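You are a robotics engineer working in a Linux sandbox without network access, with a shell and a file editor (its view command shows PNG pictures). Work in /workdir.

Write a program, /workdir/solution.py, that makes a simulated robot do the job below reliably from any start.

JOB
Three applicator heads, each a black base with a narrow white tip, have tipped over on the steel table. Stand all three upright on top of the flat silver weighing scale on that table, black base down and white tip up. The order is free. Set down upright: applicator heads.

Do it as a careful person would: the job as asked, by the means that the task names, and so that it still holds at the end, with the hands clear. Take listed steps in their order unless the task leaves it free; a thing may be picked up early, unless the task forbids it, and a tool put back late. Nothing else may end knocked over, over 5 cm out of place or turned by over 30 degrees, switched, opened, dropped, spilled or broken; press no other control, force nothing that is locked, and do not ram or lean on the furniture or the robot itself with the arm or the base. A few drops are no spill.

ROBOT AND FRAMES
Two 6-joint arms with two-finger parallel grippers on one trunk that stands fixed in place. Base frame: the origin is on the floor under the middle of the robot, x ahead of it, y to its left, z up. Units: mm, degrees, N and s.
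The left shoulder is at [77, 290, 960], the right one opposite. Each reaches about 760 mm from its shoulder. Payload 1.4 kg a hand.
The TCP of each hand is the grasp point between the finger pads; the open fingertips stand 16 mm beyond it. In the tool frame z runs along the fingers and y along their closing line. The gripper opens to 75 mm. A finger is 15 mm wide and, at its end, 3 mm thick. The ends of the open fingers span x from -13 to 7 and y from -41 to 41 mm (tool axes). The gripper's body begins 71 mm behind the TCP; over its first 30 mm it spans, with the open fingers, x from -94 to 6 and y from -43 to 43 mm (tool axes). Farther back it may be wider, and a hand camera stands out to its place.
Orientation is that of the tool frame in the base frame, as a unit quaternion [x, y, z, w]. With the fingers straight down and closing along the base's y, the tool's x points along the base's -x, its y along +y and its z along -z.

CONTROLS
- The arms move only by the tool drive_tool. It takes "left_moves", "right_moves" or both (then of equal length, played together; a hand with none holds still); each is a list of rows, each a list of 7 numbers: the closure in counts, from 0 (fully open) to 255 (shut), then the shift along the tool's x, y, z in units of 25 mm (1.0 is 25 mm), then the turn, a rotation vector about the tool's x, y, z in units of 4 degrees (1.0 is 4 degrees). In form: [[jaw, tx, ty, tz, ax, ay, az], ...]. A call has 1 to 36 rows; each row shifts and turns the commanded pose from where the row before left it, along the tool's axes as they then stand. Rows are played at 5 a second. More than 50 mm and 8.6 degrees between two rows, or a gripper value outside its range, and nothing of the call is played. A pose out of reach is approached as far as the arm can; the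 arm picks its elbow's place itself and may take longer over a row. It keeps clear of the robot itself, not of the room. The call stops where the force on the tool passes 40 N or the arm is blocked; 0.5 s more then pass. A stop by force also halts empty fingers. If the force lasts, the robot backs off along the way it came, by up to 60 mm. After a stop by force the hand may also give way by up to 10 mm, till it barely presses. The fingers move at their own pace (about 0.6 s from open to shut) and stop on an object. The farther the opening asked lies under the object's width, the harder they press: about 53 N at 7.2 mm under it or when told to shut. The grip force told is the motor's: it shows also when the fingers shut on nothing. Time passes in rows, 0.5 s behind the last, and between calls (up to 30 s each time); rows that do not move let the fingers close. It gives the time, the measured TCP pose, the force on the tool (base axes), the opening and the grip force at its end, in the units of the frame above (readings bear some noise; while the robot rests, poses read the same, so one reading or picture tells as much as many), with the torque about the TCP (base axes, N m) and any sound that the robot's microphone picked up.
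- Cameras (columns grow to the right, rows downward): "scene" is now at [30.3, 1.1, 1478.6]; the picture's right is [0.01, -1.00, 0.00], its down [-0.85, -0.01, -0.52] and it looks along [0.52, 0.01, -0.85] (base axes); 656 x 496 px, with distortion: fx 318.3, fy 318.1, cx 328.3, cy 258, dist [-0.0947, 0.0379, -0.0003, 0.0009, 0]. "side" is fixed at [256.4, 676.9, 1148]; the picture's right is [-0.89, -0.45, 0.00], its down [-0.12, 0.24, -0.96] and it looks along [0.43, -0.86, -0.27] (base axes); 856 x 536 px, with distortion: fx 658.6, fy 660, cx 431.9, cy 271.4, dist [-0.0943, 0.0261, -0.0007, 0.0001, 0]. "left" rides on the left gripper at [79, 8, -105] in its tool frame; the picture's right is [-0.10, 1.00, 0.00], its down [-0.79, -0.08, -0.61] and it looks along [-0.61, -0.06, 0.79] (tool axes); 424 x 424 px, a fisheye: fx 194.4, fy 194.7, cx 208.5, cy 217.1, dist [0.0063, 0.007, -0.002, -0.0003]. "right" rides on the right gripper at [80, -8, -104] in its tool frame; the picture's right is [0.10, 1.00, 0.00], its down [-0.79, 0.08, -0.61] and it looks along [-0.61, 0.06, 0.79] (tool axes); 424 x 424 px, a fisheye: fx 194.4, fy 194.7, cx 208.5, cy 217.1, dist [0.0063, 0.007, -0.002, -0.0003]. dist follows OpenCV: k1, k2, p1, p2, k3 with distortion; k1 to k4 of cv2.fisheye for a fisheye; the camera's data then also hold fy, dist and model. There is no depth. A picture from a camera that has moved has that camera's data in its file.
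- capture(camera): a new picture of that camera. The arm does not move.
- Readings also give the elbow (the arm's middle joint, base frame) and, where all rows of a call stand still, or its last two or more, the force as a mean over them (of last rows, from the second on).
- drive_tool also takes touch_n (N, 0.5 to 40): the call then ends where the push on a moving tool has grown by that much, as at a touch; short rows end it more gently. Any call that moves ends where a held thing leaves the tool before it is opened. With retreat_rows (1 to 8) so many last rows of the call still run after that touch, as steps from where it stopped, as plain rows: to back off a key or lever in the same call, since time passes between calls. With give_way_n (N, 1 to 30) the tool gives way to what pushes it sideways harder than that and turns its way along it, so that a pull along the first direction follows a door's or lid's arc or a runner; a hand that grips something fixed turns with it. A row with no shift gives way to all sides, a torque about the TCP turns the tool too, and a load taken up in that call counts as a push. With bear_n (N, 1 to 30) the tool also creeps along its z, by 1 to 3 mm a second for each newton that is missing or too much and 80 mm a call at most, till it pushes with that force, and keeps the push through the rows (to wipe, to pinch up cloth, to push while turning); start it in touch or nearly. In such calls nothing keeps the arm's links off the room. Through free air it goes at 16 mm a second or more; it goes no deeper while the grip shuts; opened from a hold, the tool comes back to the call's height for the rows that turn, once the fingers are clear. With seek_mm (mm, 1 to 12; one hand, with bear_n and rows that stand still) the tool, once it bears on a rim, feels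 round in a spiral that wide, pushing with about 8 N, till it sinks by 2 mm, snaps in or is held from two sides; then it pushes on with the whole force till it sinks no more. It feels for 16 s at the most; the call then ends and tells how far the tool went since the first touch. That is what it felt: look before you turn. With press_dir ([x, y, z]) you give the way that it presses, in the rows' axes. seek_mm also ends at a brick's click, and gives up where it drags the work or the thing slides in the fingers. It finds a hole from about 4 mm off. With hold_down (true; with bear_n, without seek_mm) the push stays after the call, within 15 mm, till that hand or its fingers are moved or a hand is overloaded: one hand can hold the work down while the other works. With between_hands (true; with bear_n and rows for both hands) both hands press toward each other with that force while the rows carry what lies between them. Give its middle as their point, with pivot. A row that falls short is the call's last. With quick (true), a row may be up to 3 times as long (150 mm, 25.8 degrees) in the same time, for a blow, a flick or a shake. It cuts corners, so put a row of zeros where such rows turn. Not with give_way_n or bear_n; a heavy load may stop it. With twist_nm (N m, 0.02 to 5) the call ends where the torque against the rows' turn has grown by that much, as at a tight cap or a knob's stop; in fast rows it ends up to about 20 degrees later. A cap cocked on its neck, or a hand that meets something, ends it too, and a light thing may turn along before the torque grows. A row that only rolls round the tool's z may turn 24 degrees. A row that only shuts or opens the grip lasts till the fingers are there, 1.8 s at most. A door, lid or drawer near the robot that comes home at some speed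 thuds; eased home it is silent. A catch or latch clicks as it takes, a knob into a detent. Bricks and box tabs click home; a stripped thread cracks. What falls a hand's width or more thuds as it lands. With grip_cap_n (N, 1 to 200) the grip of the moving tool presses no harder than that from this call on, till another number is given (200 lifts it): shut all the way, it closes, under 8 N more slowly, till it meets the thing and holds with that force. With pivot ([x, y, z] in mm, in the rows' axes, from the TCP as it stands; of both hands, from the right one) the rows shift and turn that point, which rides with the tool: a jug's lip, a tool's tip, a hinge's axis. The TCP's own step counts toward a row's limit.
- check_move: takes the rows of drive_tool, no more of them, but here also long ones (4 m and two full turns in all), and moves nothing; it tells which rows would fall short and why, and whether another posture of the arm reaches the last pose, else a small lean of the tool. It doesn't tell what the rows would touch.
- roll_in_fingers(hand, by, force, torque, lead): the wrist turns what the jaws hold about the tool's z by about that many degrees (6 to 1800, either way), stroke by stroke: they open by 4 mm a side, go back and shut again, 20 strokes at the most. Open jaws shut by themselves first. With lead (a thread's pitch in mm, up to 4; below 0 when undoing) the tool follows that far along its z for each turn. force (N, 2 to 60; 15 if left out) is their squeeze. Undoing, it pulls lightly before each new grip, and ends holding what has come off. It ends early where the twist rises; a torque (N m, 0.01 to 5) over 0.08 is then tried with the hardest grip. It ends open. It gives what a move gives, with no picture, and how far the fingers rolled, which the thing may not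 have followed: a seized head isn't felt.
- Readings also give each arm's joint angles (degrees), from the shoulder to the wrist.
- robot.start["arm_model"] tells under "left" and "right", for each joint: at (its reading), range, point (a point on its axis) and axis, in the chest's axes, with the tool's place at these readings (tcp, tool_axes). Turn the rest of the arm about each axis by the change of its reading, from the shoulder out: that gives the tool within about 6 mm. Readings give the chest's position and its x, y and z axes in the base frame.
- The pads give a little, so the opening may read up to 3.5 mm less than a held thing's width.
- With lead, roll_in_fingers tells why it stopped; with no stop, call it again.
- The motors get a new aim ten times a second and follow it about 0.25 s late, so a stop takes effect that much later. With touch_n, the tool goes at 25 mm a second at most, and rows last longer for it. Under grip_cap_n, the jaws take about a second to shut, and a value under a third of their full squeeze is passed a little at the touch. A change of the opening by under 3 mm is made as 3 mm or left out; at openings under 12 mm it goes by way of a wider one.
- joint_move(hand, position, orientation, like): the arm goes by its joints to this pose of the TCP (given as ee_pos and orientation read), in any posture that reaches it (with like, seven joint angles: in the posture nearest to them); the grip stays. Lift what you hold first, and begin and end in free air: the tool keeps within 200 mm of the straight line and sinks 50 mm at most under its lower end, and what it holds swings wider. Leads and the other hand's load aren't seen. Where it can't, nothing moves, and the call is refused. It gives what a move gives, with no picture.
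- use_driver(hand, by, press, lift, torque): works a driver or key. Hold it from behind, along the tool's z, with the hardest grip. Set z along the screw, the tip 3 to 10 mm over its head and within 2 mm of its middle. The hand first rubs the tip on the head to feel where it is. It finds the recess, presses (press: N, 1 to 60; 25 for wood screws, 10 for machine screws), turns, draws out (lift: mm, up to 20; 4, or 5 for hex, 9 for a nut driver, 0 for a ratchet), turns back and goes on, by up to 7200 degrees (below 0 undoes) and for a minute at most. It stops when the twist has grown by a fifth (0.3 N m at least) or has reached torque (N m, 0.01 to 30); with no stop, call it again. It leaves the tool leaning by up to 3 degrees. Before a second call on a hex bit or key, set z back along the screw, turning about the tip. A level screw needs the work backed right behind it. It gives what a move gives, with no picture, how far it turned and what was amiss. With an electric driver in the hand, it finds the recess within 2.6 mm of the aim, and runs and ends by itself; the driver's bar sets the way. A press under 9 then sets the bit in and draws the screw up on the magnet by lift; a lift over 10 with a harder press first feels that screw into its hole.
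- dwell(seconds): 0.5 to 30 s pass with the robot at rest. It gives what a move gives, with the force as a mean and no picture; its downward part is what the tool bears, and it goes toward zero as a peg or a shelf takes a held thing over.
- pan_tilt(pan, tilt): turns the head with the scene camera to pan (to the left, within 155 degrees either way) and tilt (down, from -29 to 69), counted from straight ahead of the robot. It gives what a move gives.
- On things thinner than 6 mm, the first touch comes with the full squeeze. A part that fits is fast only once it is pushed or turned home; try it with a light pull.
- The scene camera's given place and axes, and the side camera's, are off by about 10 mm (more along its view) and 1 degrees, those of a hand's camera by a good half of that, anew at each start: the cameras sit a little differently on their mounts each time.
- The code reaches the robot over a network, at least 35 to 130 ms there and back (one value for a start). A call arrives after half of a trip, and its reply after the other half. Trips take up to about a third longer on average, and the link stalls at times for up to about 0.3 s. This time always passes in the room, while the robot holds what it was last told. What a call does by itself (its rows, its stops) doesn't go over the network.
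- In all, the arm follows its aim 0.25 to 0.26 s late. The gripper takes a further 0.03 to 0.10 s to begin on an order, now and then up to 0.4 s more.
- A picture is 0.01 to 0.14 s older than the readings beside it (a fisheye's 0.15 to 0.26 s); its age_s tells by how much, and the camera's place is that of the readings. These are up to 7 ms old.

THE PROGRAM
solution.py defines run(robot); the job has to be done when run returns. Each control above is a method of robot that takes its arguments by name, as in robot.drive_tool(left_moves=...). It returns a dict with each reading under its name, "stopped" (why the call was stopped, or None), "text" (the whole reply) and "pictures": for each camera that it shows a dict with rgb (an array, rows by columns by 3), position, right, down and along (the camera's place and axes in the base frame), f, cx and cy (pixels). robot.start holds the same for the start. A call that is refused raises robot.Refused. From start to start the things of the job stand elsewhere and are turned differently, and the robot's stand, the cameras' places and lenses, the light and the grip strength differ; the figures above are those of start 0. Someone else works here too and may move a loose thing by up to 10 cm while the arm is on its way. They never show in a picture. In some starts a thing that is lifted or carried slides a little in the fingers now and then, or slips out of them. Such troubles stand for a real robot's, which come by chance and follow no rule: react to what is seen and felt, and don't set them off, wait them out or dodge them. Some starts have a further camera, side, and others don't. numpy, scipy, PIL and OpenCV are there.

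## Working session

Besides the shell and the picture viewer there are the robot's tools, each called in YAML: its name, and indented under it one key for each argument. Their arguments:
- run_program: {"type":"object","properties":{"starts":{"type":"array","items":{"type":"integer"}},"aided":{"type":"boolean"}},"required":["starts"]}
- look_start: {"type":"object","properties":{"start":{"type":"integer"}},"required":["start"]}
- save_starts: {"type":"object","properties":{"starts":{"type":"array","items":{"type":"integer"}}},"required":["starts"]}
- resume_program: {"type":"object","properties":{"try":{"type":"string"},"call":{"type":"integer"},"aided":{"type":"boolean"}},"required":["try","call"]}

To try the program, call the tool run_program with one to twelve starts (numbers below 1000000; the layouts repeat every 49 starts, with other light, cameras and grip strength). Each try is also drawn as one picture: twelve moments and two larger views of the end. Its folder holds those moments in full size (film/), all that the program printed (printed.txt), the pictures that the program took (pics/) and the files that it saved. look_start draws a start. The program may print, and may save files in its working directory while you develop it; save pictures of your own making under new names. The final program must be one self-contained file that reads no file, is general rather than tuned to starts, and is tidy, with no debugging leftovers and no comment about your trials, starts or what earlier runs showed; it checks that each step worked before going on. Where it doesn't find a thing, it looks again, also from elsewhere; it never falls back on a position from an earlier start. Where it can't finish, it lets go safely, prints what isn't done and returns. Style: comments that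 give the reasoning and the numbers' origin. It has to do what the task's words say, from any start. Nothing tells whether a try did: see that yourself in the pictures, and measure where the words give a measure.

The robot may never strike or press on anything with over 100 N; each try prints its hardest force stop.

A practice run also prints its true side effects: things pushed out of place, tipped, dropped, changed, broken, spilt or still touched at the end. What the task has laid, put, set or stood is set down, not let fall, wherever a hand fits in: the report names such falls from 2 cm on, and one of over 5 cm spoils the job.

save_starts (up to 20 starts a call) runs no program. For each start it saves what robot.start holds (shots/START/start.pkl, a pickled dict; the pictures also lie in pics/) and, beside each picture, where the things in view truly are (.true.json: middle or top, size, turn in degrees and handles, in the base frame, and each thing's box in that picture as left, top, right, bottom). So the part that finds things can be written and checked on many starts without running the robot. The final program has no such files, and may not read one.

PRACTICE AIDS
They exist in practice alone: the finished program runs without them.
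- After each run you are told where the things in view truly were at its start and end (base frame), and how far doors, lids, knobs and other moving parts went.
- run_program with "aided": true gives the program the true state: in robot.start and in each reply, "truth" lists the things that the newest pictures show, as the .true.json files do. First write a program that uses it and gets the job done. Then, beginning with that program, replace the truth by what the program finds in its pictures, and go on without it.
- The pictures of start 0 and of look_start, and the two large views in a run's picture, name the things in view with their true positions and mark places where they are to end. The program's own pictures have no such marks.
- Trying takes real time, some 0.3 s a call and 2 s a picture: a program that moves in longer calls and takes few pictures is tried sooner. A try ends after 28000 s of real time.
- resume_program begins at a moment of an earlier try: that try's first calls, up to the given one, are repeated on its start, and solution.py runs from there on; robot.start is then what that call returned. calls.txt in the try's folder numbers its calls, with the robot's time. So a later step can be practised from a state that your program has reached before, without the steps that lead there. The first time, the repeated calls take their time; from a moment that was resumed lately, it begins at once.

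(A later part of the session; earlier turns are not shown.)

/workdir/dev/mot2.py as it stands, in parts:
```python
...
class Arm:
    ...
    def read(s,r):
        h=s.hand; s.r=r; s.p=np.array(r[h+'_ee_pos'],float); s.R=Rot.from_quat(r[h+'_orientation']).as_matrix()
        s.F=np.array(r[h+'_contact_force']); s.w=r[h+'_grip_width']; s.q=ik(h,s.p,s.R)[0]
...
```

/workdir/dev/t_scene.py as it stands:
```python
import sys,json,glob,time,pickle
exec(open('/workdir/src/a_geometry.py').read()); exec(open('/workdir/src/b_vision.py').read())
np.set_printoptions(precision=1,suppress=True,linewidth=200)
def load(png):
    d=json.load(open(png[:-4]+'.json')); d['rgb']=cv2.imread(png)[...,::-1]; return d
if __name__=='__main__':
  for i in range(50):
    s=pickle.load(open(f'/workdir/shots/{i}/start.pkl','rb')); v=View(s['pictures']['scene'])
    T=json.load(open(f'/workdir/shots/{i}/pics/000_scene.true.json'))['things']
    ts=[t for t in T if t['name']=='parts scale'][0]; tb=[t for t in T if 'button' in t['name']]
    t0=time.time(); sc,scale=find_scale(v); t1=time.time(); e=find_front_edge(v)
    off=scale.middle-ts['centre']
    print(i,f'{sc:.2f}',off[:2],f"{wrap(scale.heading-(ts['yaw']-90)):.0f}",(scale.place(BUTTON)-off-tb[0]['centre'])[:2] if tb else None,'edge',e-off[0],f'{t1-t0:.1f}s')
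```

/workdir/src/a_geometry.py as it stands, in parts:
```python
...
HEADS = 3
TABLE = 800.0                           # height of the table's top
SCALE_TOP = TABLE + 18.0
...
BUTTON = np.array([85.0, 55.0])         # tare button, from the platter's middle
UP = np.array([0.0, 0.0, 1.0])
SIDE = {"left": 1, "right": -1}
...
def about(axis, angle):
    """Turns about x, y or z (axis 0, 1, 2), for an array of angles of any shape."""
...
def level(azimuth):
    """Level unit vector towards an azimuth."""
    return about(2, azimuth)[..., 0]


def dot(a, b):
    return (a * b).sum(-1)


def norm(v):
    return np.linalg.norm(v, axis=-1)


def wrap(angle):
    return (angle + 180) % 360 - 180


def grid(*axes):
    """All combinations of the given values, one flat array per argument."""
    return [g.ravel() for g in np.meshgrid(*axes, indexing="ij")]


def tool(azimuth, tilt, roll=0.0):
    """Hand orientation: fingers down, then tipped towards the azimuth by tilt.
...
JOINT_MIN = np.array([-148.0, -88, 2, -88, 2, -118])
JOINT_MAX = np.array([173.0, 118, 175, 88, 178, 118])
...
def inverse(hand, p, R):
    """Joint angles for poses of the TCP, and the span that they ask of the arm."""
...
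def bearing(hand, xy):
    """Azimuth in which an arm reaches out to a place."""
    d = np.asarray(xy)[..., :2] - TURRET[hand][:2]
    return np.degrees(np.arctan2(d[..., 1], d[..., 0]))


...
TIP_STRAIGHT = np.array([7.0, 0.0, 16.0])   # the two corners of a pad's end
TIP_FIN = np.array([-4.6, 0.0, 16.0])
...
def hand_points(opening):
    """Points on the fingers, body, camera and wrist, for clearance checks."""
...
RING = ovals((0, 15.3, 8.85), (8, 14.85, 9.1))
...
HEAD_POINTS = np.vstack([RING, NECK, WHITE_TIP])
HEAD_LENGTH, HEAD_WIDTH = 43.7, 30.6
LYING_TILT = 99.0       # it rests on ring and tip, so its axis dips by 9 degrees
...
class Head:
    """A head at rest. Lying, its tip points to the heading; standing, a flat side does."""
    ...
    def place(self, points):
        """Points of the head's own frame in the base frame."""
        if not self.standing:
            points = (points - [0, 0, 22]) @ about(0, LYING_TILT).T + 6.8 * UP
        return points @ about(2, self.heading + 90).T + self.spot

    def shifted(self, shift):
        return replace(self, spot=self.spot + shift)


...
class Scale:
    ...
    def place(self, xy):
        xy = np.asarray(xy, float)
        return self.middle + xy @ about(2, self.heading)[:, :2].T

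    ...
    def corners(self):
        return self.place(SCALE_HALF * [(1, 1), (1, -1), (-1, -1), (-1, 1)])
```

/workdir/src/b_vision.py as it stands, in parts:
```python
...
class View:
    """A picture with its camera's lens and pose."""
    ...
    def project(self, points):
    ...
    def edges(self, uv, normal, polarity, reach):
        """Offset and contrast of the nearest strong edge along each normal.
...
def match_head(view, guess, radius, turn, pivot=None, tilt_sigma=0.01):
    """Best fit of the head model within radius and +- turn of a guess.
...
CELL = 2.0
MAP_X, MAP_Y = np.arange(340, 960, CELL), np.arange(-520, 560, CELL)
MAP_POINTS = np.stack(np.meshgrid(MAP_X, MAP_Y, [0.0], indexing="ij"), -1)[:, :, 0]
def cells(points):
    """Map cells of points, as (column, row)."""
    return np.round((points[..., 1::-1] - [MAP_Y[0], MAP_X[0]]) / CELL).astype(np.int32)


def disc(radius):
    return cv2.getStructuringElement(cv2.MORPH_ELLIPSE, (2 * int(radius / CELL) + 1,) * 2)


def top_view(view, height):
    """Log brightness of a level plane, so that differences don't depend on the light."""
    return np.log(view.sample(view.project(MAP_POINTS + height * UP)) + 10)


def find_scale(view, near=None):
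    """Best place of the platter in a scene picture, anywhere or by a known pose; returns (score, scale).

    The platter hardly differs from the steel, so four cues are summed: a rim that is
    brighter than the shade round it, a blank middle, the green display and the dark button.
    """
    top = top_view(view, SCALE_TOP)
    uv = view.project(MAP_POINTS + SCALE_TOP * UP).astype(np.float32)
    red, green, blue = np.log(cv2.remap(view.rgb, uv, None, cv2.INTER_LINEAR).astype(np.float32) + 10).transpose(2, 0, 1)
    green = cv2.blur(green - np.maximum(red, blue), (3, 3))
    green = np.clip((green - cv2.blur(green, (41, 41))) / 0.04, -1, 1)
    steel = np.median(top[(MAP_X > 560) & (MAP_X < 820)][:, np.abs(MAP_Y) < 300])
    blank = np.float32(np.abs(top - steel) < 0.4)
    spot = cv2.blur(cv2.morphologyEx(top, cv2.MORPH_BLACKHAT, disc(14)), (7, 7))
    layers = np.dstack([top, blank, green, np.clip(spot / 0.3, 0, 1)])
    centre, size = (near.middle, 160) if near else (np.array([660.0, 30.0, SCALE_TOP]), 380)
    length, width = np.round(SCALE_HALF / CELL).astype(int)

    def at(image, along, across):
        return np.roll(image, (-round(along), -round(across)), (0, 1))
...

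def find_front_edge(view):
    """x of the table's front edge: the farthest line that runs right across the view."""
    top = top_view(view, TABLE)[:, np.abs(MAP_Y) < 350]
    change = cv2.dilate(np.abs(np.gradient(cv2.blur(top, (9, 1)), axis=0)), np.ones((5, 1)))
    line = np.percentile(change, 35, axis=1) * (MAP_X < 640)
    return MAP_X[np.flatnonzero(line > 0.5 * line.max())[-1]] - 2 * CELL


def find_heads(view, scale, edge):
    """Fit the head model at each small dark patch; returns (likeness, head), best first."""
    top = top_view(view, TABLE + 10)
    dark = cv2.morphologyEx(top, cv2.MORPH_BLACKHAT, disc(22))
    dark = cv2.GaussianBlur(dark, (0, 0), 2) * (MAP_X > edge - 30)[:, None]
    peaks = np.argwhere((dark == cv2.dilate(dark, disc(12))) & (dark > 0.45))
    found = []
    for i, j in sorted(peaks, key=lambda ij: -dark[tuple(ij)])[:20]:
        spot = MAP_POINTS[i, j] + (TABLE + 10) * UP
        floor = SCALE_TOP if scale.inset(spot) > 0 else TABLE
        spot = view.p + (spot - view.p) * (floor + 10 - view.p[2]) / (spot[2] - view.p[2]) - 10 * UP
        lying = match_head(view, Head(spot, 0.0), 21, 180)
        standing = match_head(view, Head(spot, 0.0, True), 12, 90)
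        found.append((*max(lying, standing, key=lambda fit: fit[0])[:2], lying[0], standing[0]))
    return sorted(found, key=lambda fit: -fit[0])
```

```bash
cd /workdir/src && python3 - <<'E'
s=open('b_vision.py').read()
s=s.replace('''    uv = view.project(MAP_POINTS + SCALE_TOP * UP).astype(np.float32)
    red, green, blue = np.log(cv2.remap(view.rgb, uv, None, cv2.INTER_LINEAR).astype(np.float32) + 10).transpose(2, 0, 1)
    green = cv2.blur(green - np.maximum(red, blue), (3, 3))
''','''    green = greenness(view, SCALE_TOP)
''')
s=s.replace("steel = np.median(top[(MAP_X > 560) & (MAP_X < 820)][:, np.abs(MAP_Y) < 300])","steel = np.percentile(top[(MAP_X > 560) & (MAP_X < 820)][:, np.abs(MAP_Y) < 300], 70)")
s=s.replace('''def find_scale(view, near''','''def greenness(view, height):
    uv = view.project(MAP_POINTS + height * UP).astype(np.float32)
    red, green, blue = cv2.split(np.log(cv2.remap(view.rgb, uv, None, cv2.INTER_LINEAR) + np.float32(10)))
    return cv2.blur(green - (red + blue) / 2, (3, 3))


def find_scale(view, near''')
a=s.index('def find_front_edge'); b=s.index('def find_heads')
s=s[:a]+'''def find_front_edge(view):
    """x of the table's front edge, where the green of the floor, mirrored in its apron, ends."""
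    green = np.median(greenness(view, TABLE)[:, np.abs(MAP_Y) < 400], axis=1)
    green = (green - np.median(green[(MAP_X > 640) & (MAP_X < 800)])) * (MAP_X < 640)
    return MAP_X[np.flatnonzero(green > 0.4 * green.max())[-1]] + 3 * CELL    # the edge is rounded


'''+s[b:]
open('b_vision.py','w').write(s)
E
cd ../dev; python3 t_scene.py | awk '{printf "%s | ", $0; if (NR%2==0) print ""}' | cut -c1-200
cat > t3.py <<'E'
from t_scene import *
for f in ['004_start0/pics/005','005_start0/pics/086']+['006_start14/pics/'+k for k in '005 023 026 044 047 065 068'.split()]:
    v=View(load(f'/workdir/runs/{f}_scene.png')); t0=time.time(); sc,scale=find_scale(v); e=find_front_edge(v); H=find_heads(v,scale,e)
    print(f,f'{sc:.2f}',scale,e,f'{time.time()-t0:.1f}s')
    for l,h,a,b in H[:6]: print(f'    {l:.2f}',h.spot,round(wrap(h.heading)),h.standing,f'{a:.2f} {b:.2f}')
E
python3 t3.py
```

```text
0 0.97 [9.6 2.2] 1 [-1.7  0.6] edge 482.43399384190775 0.5s | 1 0.71 [10.1 10.9] 1 [ 1.8 -0.8] edge 527.8716255287351 0.5s | 
2 0.88 [ 4.9 -8.5] 0 [1.2 0.5] edge 485.14892004765863 0.5s | 3 0.61 [-28.4 -25.9] 130 [-182.3  -28.9] edge 498.432514141405 0.5s | 
4 0.95 [-6.3 15.8] -1 None edge 484.265360326355 0.5s | 5 0.89 [-6.9 10.6] 0 [-1.1  0.5] edge 482.8687293327147 0.5s | 
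6 0.89 [21.3 -7.8] -1 [0.1 0.9] edge 482.7166860149308 0.5s | 7 0.89 [26.2 -9.7] 0 [ 1.2 -0.6] edge 483.8397181424797 0.5s | 
8 0.86 [ 14.9 -22.6] 0 None edge 529.0698966019463 0.5s | 9 0.59 [-69. -84.] 9 [  9. -15.] edge 559.0 0.5s | 
10 0.93 [  4.6 -10. ] 0 [-1.  -0.2] edge 485.42271685651974 0.5s | 11 0.96 [-3.1 -4.2] 1 None edge 485.126889792293 0.5s | 
12 0.90 [-26.4  12.3] -1 None edge 544.4274011880944 0.5s | 13 0.89 [4.7 4.1] 0 [ 1.1 -0. ] edge 485.2571273758542 0.5s | 
14 0.97 [3.5 9. ] 2 None edge 536.4707219484669 0.5s | 15 0.96 [17.6 -2.6] 1 [0.9 2.3] edge 484.419055456122 0.5s | 
16 0.82 [-10.7   1.4] 0 [ 1.1 -0.1] edge 490.6824407366113 0.5s | 17 0.59 [-39.  16.] -3 [5. 2.] edge 493.0 0.5s | 
18 0.98 [ 4. -7.] 0 [ 0. -1.] edge 488.0 0.5s | 19 0.91 [-18.9 -20.2] 0 [0.2 0.4] edge 490.9077181993679 0.5s | 
20 0.81 [-9.7  8.2] 0 [ 1.3 -0.6] edge 485.6536300651452 0.5s | 21 0.90 [ 11.4 -14.2] 0 [ 1.2 -0. ] edge 486.5700229224093 0.5s | 
22 0.91 [6.5 8.5] 0 None edge 533.5413512563579 0.5s | 23 0.63 [-12.  21.] 0 None edge 487.9541445222304 0.5s | 
24 0.89 [ 19.9 -20.1] 0 [0.6 1.2] edge 482.0812720836383 0.5s | 25 0.89 [-7.   5.5] 0 [ 1.1 -0.2] edge 490.9603934183417 0.5s | 
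26 0.78 [ 7.1 -4.5] 1 [ 1.6 -0.7] edge 480.85405731666333 0.5s | 27 0.72 [1.  0.7] 1 [ 0.9 -1.2] edge 489.02846896802237 0.5s | 
28 0.86 [-0.2 -8.6] 0 None edge 486.15971101242724 0.5s | 29 0.98 [11.8  9.5] 0 [-1.1  0.2] edge 486.1505013913279 0.5s | 
30 0.63 [-24.  -1.] -1 None edge 486.0 0.5s | 31 0.95 [-7.8  3.2] 2 [-3.1  3.5] edge 487.8497194094491 0.5s | 
32 0.94 [-2.7 14.3] 0 [ 1.  -0.4] edge 488.6776148367794 0.5s | 33 0.97 [ 9. -8.] 1 [2. 2.] edge 485.0 0.5s | 
34 0.91 [12.3 16.7] 0 [ 1.1 -0.8] edge 487.73083939566607 0.5s | 35 0.95 [-12.8  11.6] 1 [1.5 2.2] edge 484.8268048252428 0.5s | 
36 0.59 [-51.8 -69.4] 158 [-157.3 -122.8] edge 527.7721015568086 0.5s | 37 0.84 [-25.9   2.2] -2 [ 1.  -2.6] edge 481.9044606801393 0.5s | 
38 0.67 [ 14.7 -10.7] -1 None edge 483.33430229635746 0.5s | 39 0.87 [21.6 -6.2] -2 [ 0.3 -3.6] edge 472.4053770420908 0.5s | 
40 0.63 [-33.4 -17.3] -2 [-0.9  3. ] edge 487.4265956802361 0.5s | 41 0.89 [-13.1   4.3] 1 [-2.1  1.2] edge 485.10959056485024 0.5s | 
42 0.93 [-4.4 10.7] 0 [-0.2  0.7] edge 538.3563519340764 0.5s | 43 0.96 [30.7 14.9] 0 [-0.6 -0.3] edge 481.33750384344546 0.5s | 
44 0.97 [-5. -8.] 0 [0.9 0.2] edge 489.0033399333498 0.5s | 45 0.95 [ 3.6 27.4] 1 [ 1.1 -1. ] edge 488.42178003642664 0.5s | 
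46 0.80 [-11.3  -9.8] 0 [-0.7 -0.2] edge 493.31690648389076 0.6s | 47 0.73 [-7.2 -6.8] -2 [0.1 3.6] edge 543.2260767538371 0.5s | 
48 0.96 [0.7 7.9] 0 None edge 479.3477766210632 0.5s | 49 0.97 [10.5 -3.1] 0 [-0.5 -0.7] edge 487.484689080457 0.5s | 
004_start0/pics/005 0.95 Scale(middle=array([616.7,  36. , 818. ]), heading=np.float64(8.0)) 492.0 2.1s
    0.95 [ 709.3 -130.7  800. ] -87 False 0.95 0.42
    0.95 [ 607.8 -132.1  800. ] -88 False 0.95 0.40
    0.95 [635.2 192.7 800. ] -88 False 0.95 0.49
    0.79 [969.4  58.6 800. ] 2 False 0.79 0.52
    0.62 [954.7   2.9 800. ] 118 False 0.62 0.52
    0.51 [478.2  16.  800. ] 46 False 0.51 0.46
005_start0/pics/086 0.93 Scale(middle=array([683.7,  33.8, 818. ]), heading=np.float64(9.0)) 494.0 2.5s
    0.97 [ 711.  -129.9  800. ] -87 False 0.97 0.45
    0.83 [972.4  59.9 800. ] 5 False 0.83 0.51
    0.83 [561.6  -8.8 800. ] 15 True 0.77 0.83
    0.80 [570.9  -9.6 800. ] -1 False 0.80 0.33
    0.78 [573.   -9.4 800. ] -3 False 0.78 0.32
    0.69 [962.9  -1.5 800. ] 79 False 0.69 0.56
006_start14/pics/005 0.97 Scale(middle=array([665.3, 107.5, 818. ]), heading=np.float64(8.0)) 542.0 2.1s
    0.98 [655.6 -73.6 800. ] -88 False 0.98 0.44
    0.98 [757.2 -72.8 800. ] -89 False 0.98 0.49
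    0.98 [683.  248.6 800. ] -88 False 0.98 0.52
    0.56 [550.7 104.2 800. ] 18 True 0.53 0.56
    0.54 [542.6  66.4 800. ] 115 False 0.54 0.38
    0.48 [870.1 182.8 800. ] 17 True 0.40 0.48
006_start14/pics/023 0.97 Scale(middle=array([665.9, 107.9, 818. ]), heading=np.float64(9.0)) 538.0 1.5s
    0.98 [682.9 248.8 800. ] -88 False 0.98 0.53
    0.98 [757.3 -72.6 800. ] -89 False 0.98 0.51
    0.61 [ 560.4 -148.5  800. ] 26 False 0.61 0.55
    0.56 [562.1  93.3 800. ] -6 False 0.56 0.52
    0.54 [ 557.3 -244.4  800. ] -147 False 0.54 0.48
    0.52 [530.4   1.  800. ] -13 False 0.52 0.41
006_start14/pics/026 0.97 Scale(middle=array([665.3, 107.5, 818. ]), heading=np.float64(8.0)) 542.0 1.7s
    0.98 [756.9 -72.7 800. ] -89 False 0.98 0.50
    0.98 [682.9 248.7 800. ] -88 False 0.98 0.51
    0.97 [655.9 -74.8 800. ] -89 False 0.97 0.44
    0.56 [541.7  66.3 800. ] -117 False 0.56 0.48
    0.54 [561.4 101.5 800. ] -7 False 0.54 0.52
    0.47 [868.  220.1 800. ] -4 True 0.39 0.47
006_start14/pics/044 0.97 Scale(middle=array([665.9, 107.9, 818. ]), heading=np.float64(9.0)) 540.0 2.0s
    0.98 [683.  248.7 800. ] -88 False 0.98 0.52
    0.60 [ 687.2 -183.2  800. ] 114 False 0.60 0.54
    0.56 [561.2 103.3 800. ] -2 False 0.56 0.53
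    0.54 [ 497.8 -422.2  800. ] -161 False 0.54 0.36
    0.51 [ 694.5 -119.   800. ] 35 False 0.51 0.46
    0.51 [550.  101.8 800. ] 11 True 0.47 0.51
006_start14/pics/047 0.97 Scale(middle=array([665.3, 107.5, 818. ]), heading=np.float64(8.0)) 540.0 1.7s
    0.98 [759. -73. 800.] -88 False 0.98 0.50
    0.97 [639.4 -81.5 800. ] -84 False 0.97 0.43
    0.97 [682.9 248.7 800. ] -87 False 0.97 0.52
    0.56 [541.6  66.9 800. ] -117 False 0.56 0.48
    0.54 [561.5  99.  800. ] -9 False 0.54 0.53
    0.51 [870.  183.1 800. ] 15 True 0.39 0.51
006_start14/pics/065 0.96 Scale(middle=array([665.3, 107.5, 818. ]), heading=np.float64(8.0)) 542.0 2.3s
    0.98 [759.1 -73.  800. ] -88 False 0.98 0.49
    0.98 [639.5 -81.5 800. ] -84 False 0.98 0.42
    0.79 [612.4 240.  800. ] -57 False 0.79 0.38
    0.54 [561.1 101.8 800. ] -2 False 0.54 0.53
    0.47 [603.2 291.3 800. ] -20 True 0.44 0.47
    0.46 [524.2  21.8 800. ] -48 False 0.46 0.40
006_start14/pics/068 0.96 Scale(middle=array([665.3, 107.5, 818. ]), heading=np.float64(8.0)) 542.0 1.8s
    0.98 [759.  -73.1 800. ] -88 False 0.98 0.50
    0.98 [639.4 -81.6 800. ] -84 False 0.98 0.45
    0.97 [611.  240.6 800. ] -60 False 0.97 0.44
    0.56 [541.7  67.8 800. ] -116 False 0.56 0.43
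    0.55 [550.1 103.7 800. ] 12 True 0.50 0.55
    0.46 [524.   27.3 800. ] 48 False 0.46 0.40
```

```bash
cd /workdir/src && python3 - <<'E'
s=open('b_vision.py').read()
a=s.index('def find_heads')
s=s[:a]+'''def identify_head(view, spot, radius, pivot=None, tilt_sigma=0.01):
    """The better of a lying and a standing head near a spot, as match_head gives it."""
    return max((match_head(view, Head(spot, 0.0, standing), radius, 90 if standing else 180, pivot, tilt_sigma)
                for standing in (False, True)), key=lambda fit: fit[0])


def find_heads(view, scale, edge):
    """Fit the model at each small dark patch on the table; the best fits come first."""
    dark = cv2.morphologyEx(top_view(view, TABLE + 10), cv2.MORPH_BLACKHAT, disc(22))
    dark = cv2.GaussianBlur(dark, (0, 0), 2) * ((MAP_X > edge - 30) & (MAP_X < 880))[:, None]
    peaks = np.argwhere((dark == cv2.dilate(dark, disc(12))) & (dark > 0.4))
    fits = []
    for i, j in sorted(peaks, key=lambda ij: -dark[tuple(ij)])[:20]:
        ray = MAP_POINTS[i, j] + (TABLE + 10) * UP - view.p
        on_scale, on_table = (view.p + ray * (floor + 10 - view.p[2]) / ray[2] - 10 * UP
                              for floor in (SCALE_TOP, TABLE))
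        fits.append(identify_head(view, on_scale if scale.inset(on_scale) > 0 else on_table, 21))
    heads = []
    for score, head, _ in sorted(fits, key=lambda fit: -fit[0]):
        # Heads score over 0.8 here, the button and dark corners under 0.65.
        if score > 0.7 and all(norm(head.spot - other.spot) > 25 for other in heads):
            heads.append(head)
    return heads[:HEADS]


def footprint(points):
    """Map mask of the convex hull of points."""
    mask = np.zeros(MAP_POINTS.shape[:2], np.uint8)
    return cv2.fillConvexPoly(mask, cv2.convexHull(cells(points)), 1)


def find_clutter(view, scale, edge, heads):
    """Map mask of whatever else lies on the table: bare steel has no edges."""
    top = cv2.GaussianBlur(top_view(view, TABLE + 7), (0, 0), 1.2)
    busy = (np.hypot(*np.gradient(top)) > 0.035) & (MAP_X > edge + 16)[:, None]
    for points in [scale.corners()] + [head.place(HEAD_POINTS) for head in heads]:
        smear = view.p + (points - view.p) * (TABLE + 7 - view.p[2]) / (points[:, 2:] - view.p[2])
        busy &= cv2.dilate(footprint(np.vstack([points, smear])), disc(22)) == 0
    count, labels, stats, _ = cv2.connectedComponentsWithStats(busy.astype(np.uint8))
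    solid = (stats[:, cv2.CC_STAT_AREA] > 40) & (np.arange(count) > 0)
    return cv2.morphologyEx(solid[labels].astype(np.uint8), cv2.MORPH_CLOSE, disc(24)) > 0


@dataclass
class Survey:
    """The table as the scene camera sees it, which is 10 to 35 mm off as a whole."""
    scale: Scale
    edge: float
    clutter: np.ndarray
    heads: list

    def is_done(self, head):
        return head.standing and self.scale.inset(head.spot) > 18     # the whole base is on the platter


'''
open('b_vision.py','w').write(s)
E
cat > c_plan.py <<'E'
# ------------------------------------------------------------------ planning

class Ground:
    """Heights of all that is on the table, widened by a margin, in one arm's frame."""

    def __init__(self, survey, offset, margin, without=None):
        z = np.where(MAP_POINTS[..., 0] > survey.edge - 15, TABLE, 0).astype(np.float32)
        z[survey.clutter] = TABLE + 20          # the things within reach are flatter than this
        z[MAP_X > survey.edge + 335] = TABLE + 100      # the tall ones stand at the back
        z[footprint(survey.scale.corners()) > 0] = SCALE_TOP
        button = survey.scale.place(BUTTON + 16 * level(np.arange(0, 360, 30))[:, :2])
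        z[footprint(button) > 0] = SCALE_TOP + 15       # 3 mm high, but it must not be touched
        for head in survey.heads:
            if head is not without:
                points = head.place(HEAD_POINTS)
                z = np.maximum(z, footprint(points) * np.float32(points[:, 2].max()))
        self.z, self.offset = cv2.dilate(z, disc(margin)), offset

    def gap(self, points):
        points = points - self.offset
        column, row = np.moveaxis(np.clip(cells(points), 0, [len(MAP_Y) - 1, len(MAP_X) - 1]), -1, 0)
        return points[..., 2] - self.z[row, column]

    def clearance(self, p, R, points, sway=0.07):
        """Least gap under points that ride with the tool.

        The hand may be tilted by 4 degrees (0.07) more than is known, so parts far
        from the fingertips need a gap of their own.
        """
        lever = np.maximum(norm(points[:, ::2] - [0, 16]) - 30, 0)
        return (self.gap(p[..., None, :] + points @ np.swapaxes(R, -1, -2)) - sway * lever).min(-1)


@dataclass
class Grip:
    """A pose of the hand at a head, in level axes that have x along the head's heading."""
    p: np.ndarray
    R: np.ndarray
    opening: float
    width: float = 0.0      # what the fingers close on
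    cost: float = 0.0
    upright: float = 0.0    # the tool's tilt at which the held head stands plumb

    def pose(self, spot, heading):
        turn = about(2, heading)
        return spot + turn @ self.p, turn @ self.R

    def held(self, head, points):
        """Points of the head's own frame in tool axes, once it is gripped."""
        p, R = self.pose(head.spot, head.heading)
        return (head.place(points) - p) @ R


def width_grip(turn, tilt, along, lift=0.0, **more):
    """Across the base: the pads' middle line crosses the base's widest level at along."""
    R = tool(turn, tilt)
    height = lift - min((R @ TIP_STRAIGHT)[2], (R @ TIP_FIN)[2])
    slide = (9 - height) / R[2, 2]
    p = along * level(0) - slide * R[:, 2]
    return Grip(np.r_[p[:2], height], R, 56, HEAD_WIDTH, **more)


def length_grip(turn, tilt):
    """End to end. The tip's end is 3.4 mm over the table, so its finger goes 3 degrees lower."""
    R = about(1, 3) @ tool(turn, tilt)
    slope = np.tan(np.radians(max(tilt, 1)))
    short = min(6, 1.7 * (1 / slope - slope))       # half way across the pad at that height
    p = -short * level(turn) + 1.2 * UP - R @ TIP_STRAIGHT
    # The more tilt, the less of the pad comes that low.
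    return Grip(p, R, 60, HEAD_LENGTH, 6 + (tilt / 10) ** 2)


# To stand a head up, the tilts at taking and at setting down must add up to about 99
# degrees. The fins' roots allow 35 for the first. Along -8.5 the pads' ends stay 3 mm
# short of the base's face, so that the base, and not a finger, lands on the scale.
STAND_GRIPS = [width_grip(skew, -tilt, -8.5, cost=abs(skew) + 35 - tilt, upright=LYING_TILT - tilt)
               for tilt in (35, 32) for skew in (0, 4, -4, 8, -8)]
UPRIGHT_GRIPS = [width_grip(turn + skew, tilt, 0, 3, cost=abs(skew) + 0.1 * abs(tilt - 50), upright=tilt)
                 for turn in (0, 180) for skew in (0, 10, -10, 20, -20) for tilt in (50, 45, 35, 20)]
FETCH_GRIPS = ([width_grip(turn + skew, tilt, -14, cost=0.4 * abs(skew) + 0.05 * abs(tilt))
                for turn in (0, 180) for skew in (0, 10, -10) for tilt in (-25, -10, 5, 20, 30, 40)]
               + [length_grip(turn, tilt) for turn in (90, -90) for tilt in (0, 10, 15, 20, 25, 30, 34)])


class Planner:
    """Finds the hand poses for one arm that are in reach and clear of all else."""

    def __init__(self, hand, survey, offset, without=None):
        self.hand, self.survey, self.offset = hand, survey, offset
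        self.tight, self.wide = (Ground(survey, offset, margin, without) for margin in (6, 16))
        self.table = TABLE + offset[2]
        self.edge = survey.edge + offset[0]

    def strain(self, p, R, hand=None, span_limit=502):
        """A cost that rises near the arm's limits and is infinite beyond them."""
        q, span = inverse(hand or self.hand, p, R)
        room = np.minimum(q - JOINT_MIN, JOINT_MAX - q).min(-1)
        cost = 0.25 * np.maximum(span - 470, 0) + 0.6 * np.maximum(18 - room, 0)
        return np.where((span < span_limit) & (room > 6), cost, np.inf)

    def cost(self, p, R, points, sway=0.07, **limits):
        """Strain of poses, plus a cost for close quarters; infinite where something is hit."""
        cost = self.strain(p, R, **limits)
        ok = np.isfinite(cost)
        for ground, penalty in ((self.tight, np.inf), (self.wide, 5)):
            cost[ok] += np.where(ground.clearance(p[ok], R[ok], points, sway) < -1, penalty, 0)
        return cost

    def grip_cost(self, grip, spots, headings):
        spots, headings = np.atleast_2d(spots), np.atleast_1d(headings)
        return grip.cost + self.cost(*grip.pose(spots, headings), hand_points(grip.opening))

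    def stand(self, head):
        """The best grip from which a head can be set upright, or None."""
        grips = UPRIGHT_GRIPS if head.standing else STAND_GRIPS
        costs = [self.grip_cost(grip, head.spot, head.heading)[0] for grip in grips]
        return grips[np.argmin(costs)] if np.isfinite(min(costs)) else None

    def fetch(self, head):
        """A grip, and a place and heading on the table at which the head can be stood up."""
        x, y, heading = grid(self.edge + np.arange(40, 170, 12.0),
                             SIDE[self.hand] * np.arange(-40, 420, 15.0), np.arange(0, 360, 10.0))
        spots = np.c_[x, y, np.full(len(x), self.table)]
        stage = (self.grip_cost(STAND_GRIPS[0], spots, heading)
                 + 0.3 * np.maximum(self.edge + 75 - x, 0)      # what slips by the edge may fall off
                 + 0.02 * norm(spots - head.spot))
        order = [i for i in np.argsort(stage)[:1500] if np.isfinite(stage[i])]
        room = [self.wide.gap(Head(spots[i], heading[i]).place(HEAD_POINTS[::8])).min() > -2 for i in order]
        order = np.array(order, int)[np.array(room, bool)]
        best, plan = np.inf, None
        for grip in FETCH_GRIPS if len(order) else []:
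            taking = self.grip_cost(grip, head.spot, head.heading)[0]
            if taking < best:
                total = taking + stage[order] + 0.5 * (self.grip_cost(grip, spots[order], heading[order]) - grip.cost)
                if total.min() < best:
                    i = order[total.argmin()]
                    best, plan = total.min(), (grip, Head(spots[i], heading[i]))
        return plan

    def drag(self, head):
        """A pose for the shut fingers on top of a head, and the way to draw it in.

        Rolled on its side, the hand can lean far enough to reach 70 mm beyond any pinch.
        The fingertip passes the head's crest by 14 mm, so that it hooks the far slope.
        """
        best, plan = np.inf, None
        hook = head.place(np.array([0, 0, 17.0])) * [1, 1, 0] + head.spot * UP
        outline, points = head.place(HEAD_POINTS[::8]), hand_points(0)
        steps = np.linspace(0, 1, 8)[:, None]
        out = bearing(self.hand, head.spot)
        for turn, tilt, roll, veer in zip(*grid([-20, -10, 0, 10, 20], [42, 48, 54, 57, 60], [85, -85],
                                                [-30, -15, 0, 15, 30])):
            R, back = tool(out + turn, tilt, roll), -level(out + turn + veer)
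            length = np.clip((head.spot[0] - max(self.edge + 65, 570)) / max(-back[0], 0.3), 0, 190)
            p = hook + 14 * level(out + turn) + 13 * UP - R @ [0, 0, 16]
            # Were the fingertip to slide off, it would come down 10 mm lower.
            path = p - 10 * UP + steps * length * back
            cost = (self.cost(path, np.tile(R, (len(path), 1, 1)), points, span_limit=508).max()
                    + 0.4 * tilt + 0.2 * abs(veer) + 0.1 * abs(wrap(2 * (out + turn - head.heading + 90))) / 2
                    + 3 * (np.sign(roll) * level(out + turn + 90) @ level(head.heading) > 0))
            swept = outline + (steps * length * back)[:, None]
            cost += 8 * (self.wide.gap(swept[-3:]).min() < -2)
            if length > 25 and cost < best and self.tight.gap(swept[1:]).min() > -2:
                turn_back = about(2, -head.heading)
                best, plan = cost, (Grip(turn_back @ (p - head.spot), turn_back @ R, 0), length * back)
        return plan

    def stands(self, hand, grip, head):
        """For each spot on the platter the best pose that sets a held head upright there."""
        scale = self.survey.scale
        local = np.c_[tuple(grid(np.arange(-80, 81, 10.0), np.arange(-55, 56, 10.0)))]
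        spots = scale.place(local[norm(local - BUTTON) > 48]) + self.offset
        i, turn, lean = grid(np.arange(len(spots)), [0, 15, -15, 30, -30], [3, 6, 9, 12])
        lean = lean - 6 * head.standing
        azimuth = bearing(hand, spots[i]) + turn
        R = tool(azimuth, grip.upright - lean)
        held = grip.held(head, np.vstack([np.zeros(3), RING[::2]]))
        p = spots[i] - R @ held[0]
        p[:, 2] = spots[i, 2] - (R[:, 2] @ held.T).min(1)
        inset = scale.inset(spots[i] - self.offset)
        # The hand's tilt isn't measured here, so the camera keeps more room under it.
        cost = (self.cost(p, R, hand_points(50)[::-1][::2], 0.11, hand=hand) + 0.6 * np.abs(lean) + 0.06 * np.abs(turn)
                + np.maximum(55 - inset, 0) ** 2 / 30 + 6 * (scale.local(spots[i] - self.offset)[:, 0] > 55))
        best = cost.reshape(len(spots), -1).argmin(1) + np.arange(len(spots)) * (len(i) // len(spots))
        best = best[np.isfinite(cost[best])]
        return cost[best], spots[i[best]], azimuth[best], p[best], R[best]

    def set_up(self, grip, head, later_hands):
        """Where to stand this head so that the hands which follow have room too.

        Returns the spot, the azimuth of approach and the hand's pose, or None.
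        """
        mine = self.stands(self.hand, grip, head)
        if not len(mine[0]):
            return None
        later = [self.stands(hand, STAND_GRIPS[0], Head(np.zeros(3), 0.0)) for hand in later_hands]
        options = [mine] + [option for option in later if len(option[0])]
        index = np.ix_(*[np.arange(len(option[0])) for option in options])

        def crowding(standing, spots, azimuths):
            """Cost of a head that stands near the fingers' way to a spot (they span +-30 mm)."""
            ahead, aside = dot(standing - spots, level(azimuths)), dot(standing - spots, level(azimuths + 90))
            room = np.hypot(np.maximum(ahead - 8, 0), np.maximum(np.abs(aside) - np.clip(30 - ahead / 3, 30, 50), 0))
            return np.maximum(55 - room, 0) ** 2 / 30 + 200 * (room < 26)

        total = 0
        for j, (cost, spots, azimuths, _, _) in enumerate(options):
            before = [other.spot + self.offset for other in self.survey.heads if self.survey.is_done(other)]
            before += [options[k][1][index[k]] for k in range(j)]
            total = total + cost[index[j]] + sum(crowding(at, spots[index[j]], azimuths[index[j]]) for at in before)
        best = np.unravel_index(total.argmin(), total.shape)[0]
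        return [column[best] for column in mine[1:]]


E
cat > /workdir/dev/t_plan.py <<'E'
from t_scene import *
exec(open('/workdir/src/c_plan.py').read())
def layout(i):
    T=json.load(open(f'/workdir/shots/{i}/pics/000_scene.true.json'))['things']
    ts=[t for t in T if t['name']=='parts scale'][0]
    hs=sorted([t['centre'] for t in T if t['name']=='applicator head'])
    dx,dy=hs[0][0]-600,hs[0][1]+132
    cl=(MAP_POINTS[...,0]>552+dx)&(MAP_POINTS[...,1]<-250+dy)
    return Survey(Scale(np.r_[ts['centre'][:2],818.],ts['yaw']-90),486+dx,cl,[Head(np.r_[h[:2],800.],-90.) for h in hs])
def desc(hand,p,R):
    q,D=inverse(hand,p,R); return f"tilt{np.degrees(np.arccos(-R[2,2])):.0f} D{D:.0f} roll{q[5]:.0f}"
if __name__=='__main__':
  for i in (map(int,sys.argv[1:]) if sys.argv[1:] else range(49)):
    S=layout(i); print('==',i,S.scale.middle[:2],S.scale.heading); t0=time.time()
    for rnd in range(12):
        todo=sorted([h for h in S.heads if not S.is_done(h)],key=lambda h:(h.spot[1]>30,h.spot[0]))
        if not todo: break
        h=todo[0]; hf=lambda h:'left' if h.spot[1]>30 else 'right'; hand=hf(h); P=Planner(hand,S,np.zeros(3),h); k=[j for j,x in enumerate(S.heads) if x is h][0]
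        g=P.stand(h)
        if g:
            r=P.set_up(g,h,[hf(x) for x in todo[1:]])
            if r is None: print('   NO SPOT'); break
            print('  ',hand,'stand',h.spot[:2],g.cost,desc(hand,*g.pose(h.spot,h.heading)),'->',r[0][:2],f'az{r[1]:.0f} inset{S.scale.inset(r[0]):.0f}',desc(hand,r[2],r[3])); S.heads[k]=Head(r[0],r[1],True); continue
        f=P.fetch(h)
        if f:
            g,t=f; print('  ',hand,'fetch',h.spot[:2],g.width,desc(hand,*g.pose(h.spot,h.heading)),'->',t.spot[:2],wrap(t.heading),desc(hand,*g.pose(t.spot,t.heading))); S.heads[k]=t; continue
        d=P.drag(h)
        if d:
            g,v=d; print('  ',hand,'drag',h.spot[:2],desc(hand,*g.pose(h.spot,h.heading)),v[:2]); S.heads[k]=h.shifted(v); continue
        print('   NO PLAN',h); break
    print(f'   {time.time()-t0:.1f}s')
E
cd ../dev; python3 t_plan.py 0 1 12 14 5 15 42 40
```

```text
== 0 [613.  34.] 8.0
   right stand [ 600. -132.] 11 tilt32 D496 roll105 -> [636.3  12. ] az58 inset60 tilt58 D475 roll-21
   right drag [ 700. -132.] tilt48 D465 roll90 [-130.   -10.7]
   right fetch [ 570.  -142.7] 30.6 tilt25 D493 roll97 -> [ 562. -200.] 120.0 tilt25 D469 roll-98
   right stand [ 562. -200.] 0 tilt35 D464 roll-95 -> [578.3  -6.2] az15 inset50 tilt61 D388 roll10
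   left fetch [630. 188.] 43.7 tilt34 D471 roll10 -> [562. 260.] -110.0 tilt34 D391 roll-15
   left stand [562. 260.] 0 tilt35 D467 roll-91 -> [548.7  60.3] az-26 inset50 tilt61 D330 roll0
   0.7s
== 1 [689. -19.] -159.0
   right fetch [ 650. -182.] 43.7 tilt34 D486 roll11 -> [ 576. -170.] -100.0 tilt34 D422 roll24
   right stand [ 576. -170.] 3 tilt32 D468 roll103 -> [680.    4.3] az26 inset60 tilt55 D497 roll-0
   right drag [ 750. -182.] tilt57 D477 roll90 [-149.     0.8]
   right stand [ 601.  -181.2] 11 tilt32 D499 roll99 -> [664.2 -66. ] az21 inset50 tilt58 D444 roll0
   left drag [680. 138.] tilt42 D469 roll-82 [-79.   20.6]
   left fetch [601.  158.6] 43.7 tilt30 D469 roll13 -> [612. 260.] -120.0 tilt30 D460 roll-25
   left stand [612. 260.] 0 tilt35 D481 roll-106 -> [620.4  -7.8] az-14 inset50 tilt61 D431 roll9
   0.6s
== 12 [713.  31.] -82.0
   right fetch [ 650. -132.] 43.7 tilt34 D499 roll16 -> [ 588. -110.] -100.0 tilt34 D454 roll29
   right stand [ 588. -110.] 0 tilt35 D476 roll111 -> [679.7  16.2] az27 inset50 tilt55 D502 roll-0
   right drag [ 750. -132.] tilt60 D481 roll89 [-149.    -9.6]
   right fetch [ 601.  -141.6] 43.7 tilt30 D467 roll16 -> [ 588. -110.] -100.0 tilt30 D469 roll29
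   right stand [ 588. -110.] 0 tilt35 D476 roll111 -> [678.2 -44.6] az37 inset40 tilt55 D481 roll-11
   left drag [680. 188.] tilt42 D470 roll-73 [-79.    0.3]
   left fetch [601.  188.3] 43.7 tilt30 D461 roll11 -> [612. 260.] -120.0 tilt30 D460 roll-25
   left stand [612. 260.] 0 tilt35 D481 roll-106 -> [699.7  89.7] az-18 inset50 tilt55 D480 roll0
   0.6s
== 14 [661.  99.] 8.0
   right drag [650. -82.] tilt42 D452 roll100 [-49.   -0.2]
   right stand [601.  -82.2] 11 tilt32 D500 roll112 -> [654.6  72.9] az32 inset60 tilt58 D498 roll0
   right drag [750. -82.] tilt60 D494 roll96 [-149.     6.4]
   right fetch [601.  -75.6] 43.7 tilt34 D474 roll22 -> [576. -65.] -90.0 tilt34 D457 roll24
   right stand [576. -65.] 0 tilt35 D498 roll104 -> [597.9  44.7] az33 inset40 tilt61 D424 roll0
   left drag [680. 238.] tilt42 D464 roll-73 [-79.   -5.9]
   left fetch [601.  232.1] 43.7 tilt25 D473 roll7 -> [600. 320.] -110.0 tilt25 D465 roll-22
   left stand [600. 320.] 0 tilt35 D480 roll-100 -> [606.6 126.7] az-18 inset50 tilt61 D359 roll0
   0.8s
== 5 [574.  85.] -1.0
   right stand [600. -82.] 11 tilt32 D499 roll112 -> [574.4 110. ] az9 inset60 tilt64 D462 roll19
   right drag [700. -82.] tilt48 D478 roll99 [-130.     2.7]
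   right stand [570.  -79.3] 3 tilt32 D493 roll103 -> [543.4  50.5] az36 inset50 tilt64 D374 roll-0
   left fetch [630. 238.] 43.7 tilt30 D478 roll5 -> [586. 320.] -110.0 tilt30 D432 roll-22
   left stand [586. 320.] 0 tilt35 D467 roll-100 -> [514.6 121. ] az-21 inset50 tilt61 D275 roll0
   0.6s
== 15 [649. -21.] -84.0
   right stand [ 600. -182.] 11 tilt32 D498 roll99 -> [661.8   0.5] az27 inset70 tilt58 D469 roll0
   right drag [ 700. -182.] tilt42 D474 roll91 [-130.   -1.]
   right stand [ 570. -183.] 3 tilt32 D493 roll89 -> [629.4 -73.3] az22 inset60 tilt55 D420 roll0
   left fetch [630. 138.] 43.7 tilt34 D486 roll14 -> [562. 215.] -120.0 tilt34 D398 roll-20
   left stand [562. 215.] 0 tilt35 D456 roll-97 -> [607.9  35. ] az-11 inset50 tilt58 D411 roll10
   0.5s
== 42 [632.  75.] -96.0
   right drag [650. -82.] tilt42 D452 roll100 [-49.   -0.2]
   right stand [601.  -82.2] 11 tilt32 D500 roll112 -> [635.9  64.5] az2 inset80 tilt64 D486 roll18
   right drag [750. -82.] tilt60 D494 roll89 [-149.   -19.7]
   right fetch [ 601.  -101.7] 43.7 tilt30 D480 roll20 -> [576. -80.] -90.0 tilt30 D466 roll23
   right stand [576. -80.] 0 tilt35 D497 roll102 -> [592.   28.9] az32 inset50 tilt61 D411 roll-0
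   left drag [680. 238.] tilt42 D464 roll-73 [-79.   -5.9]
   NO PLAN Head(spot=array([601. , 232.1, 800. ]), heading=-90.0, standing=False)
   0.9s
== 40 [586. -49.] -180.0
   right stand [ 600. -182.] 11 tilt32 D498 roll99 -> [636. -64.] az52 inset60 tilt58 D443 roll-22
   right drag [ 700. -182.] tilt42 D474 roll91 [-130.   -1.]
   right stand [ 570. -183.] 3 tilt32 D493 roll89 -> [576. -74.] az9 inset60 tilt64 D347 roll9
   left fetch [630. 138.] 43.7 tilt34 D486 roll14 -> [562. 200.] -120.0 tilt34 D400 roll-18
   left stand [562. 200.] 0 tilt35 D464 roll-95 -> [536. -24.] az-34 inset60 tilt61 D361 roll-0
   0.5s
```

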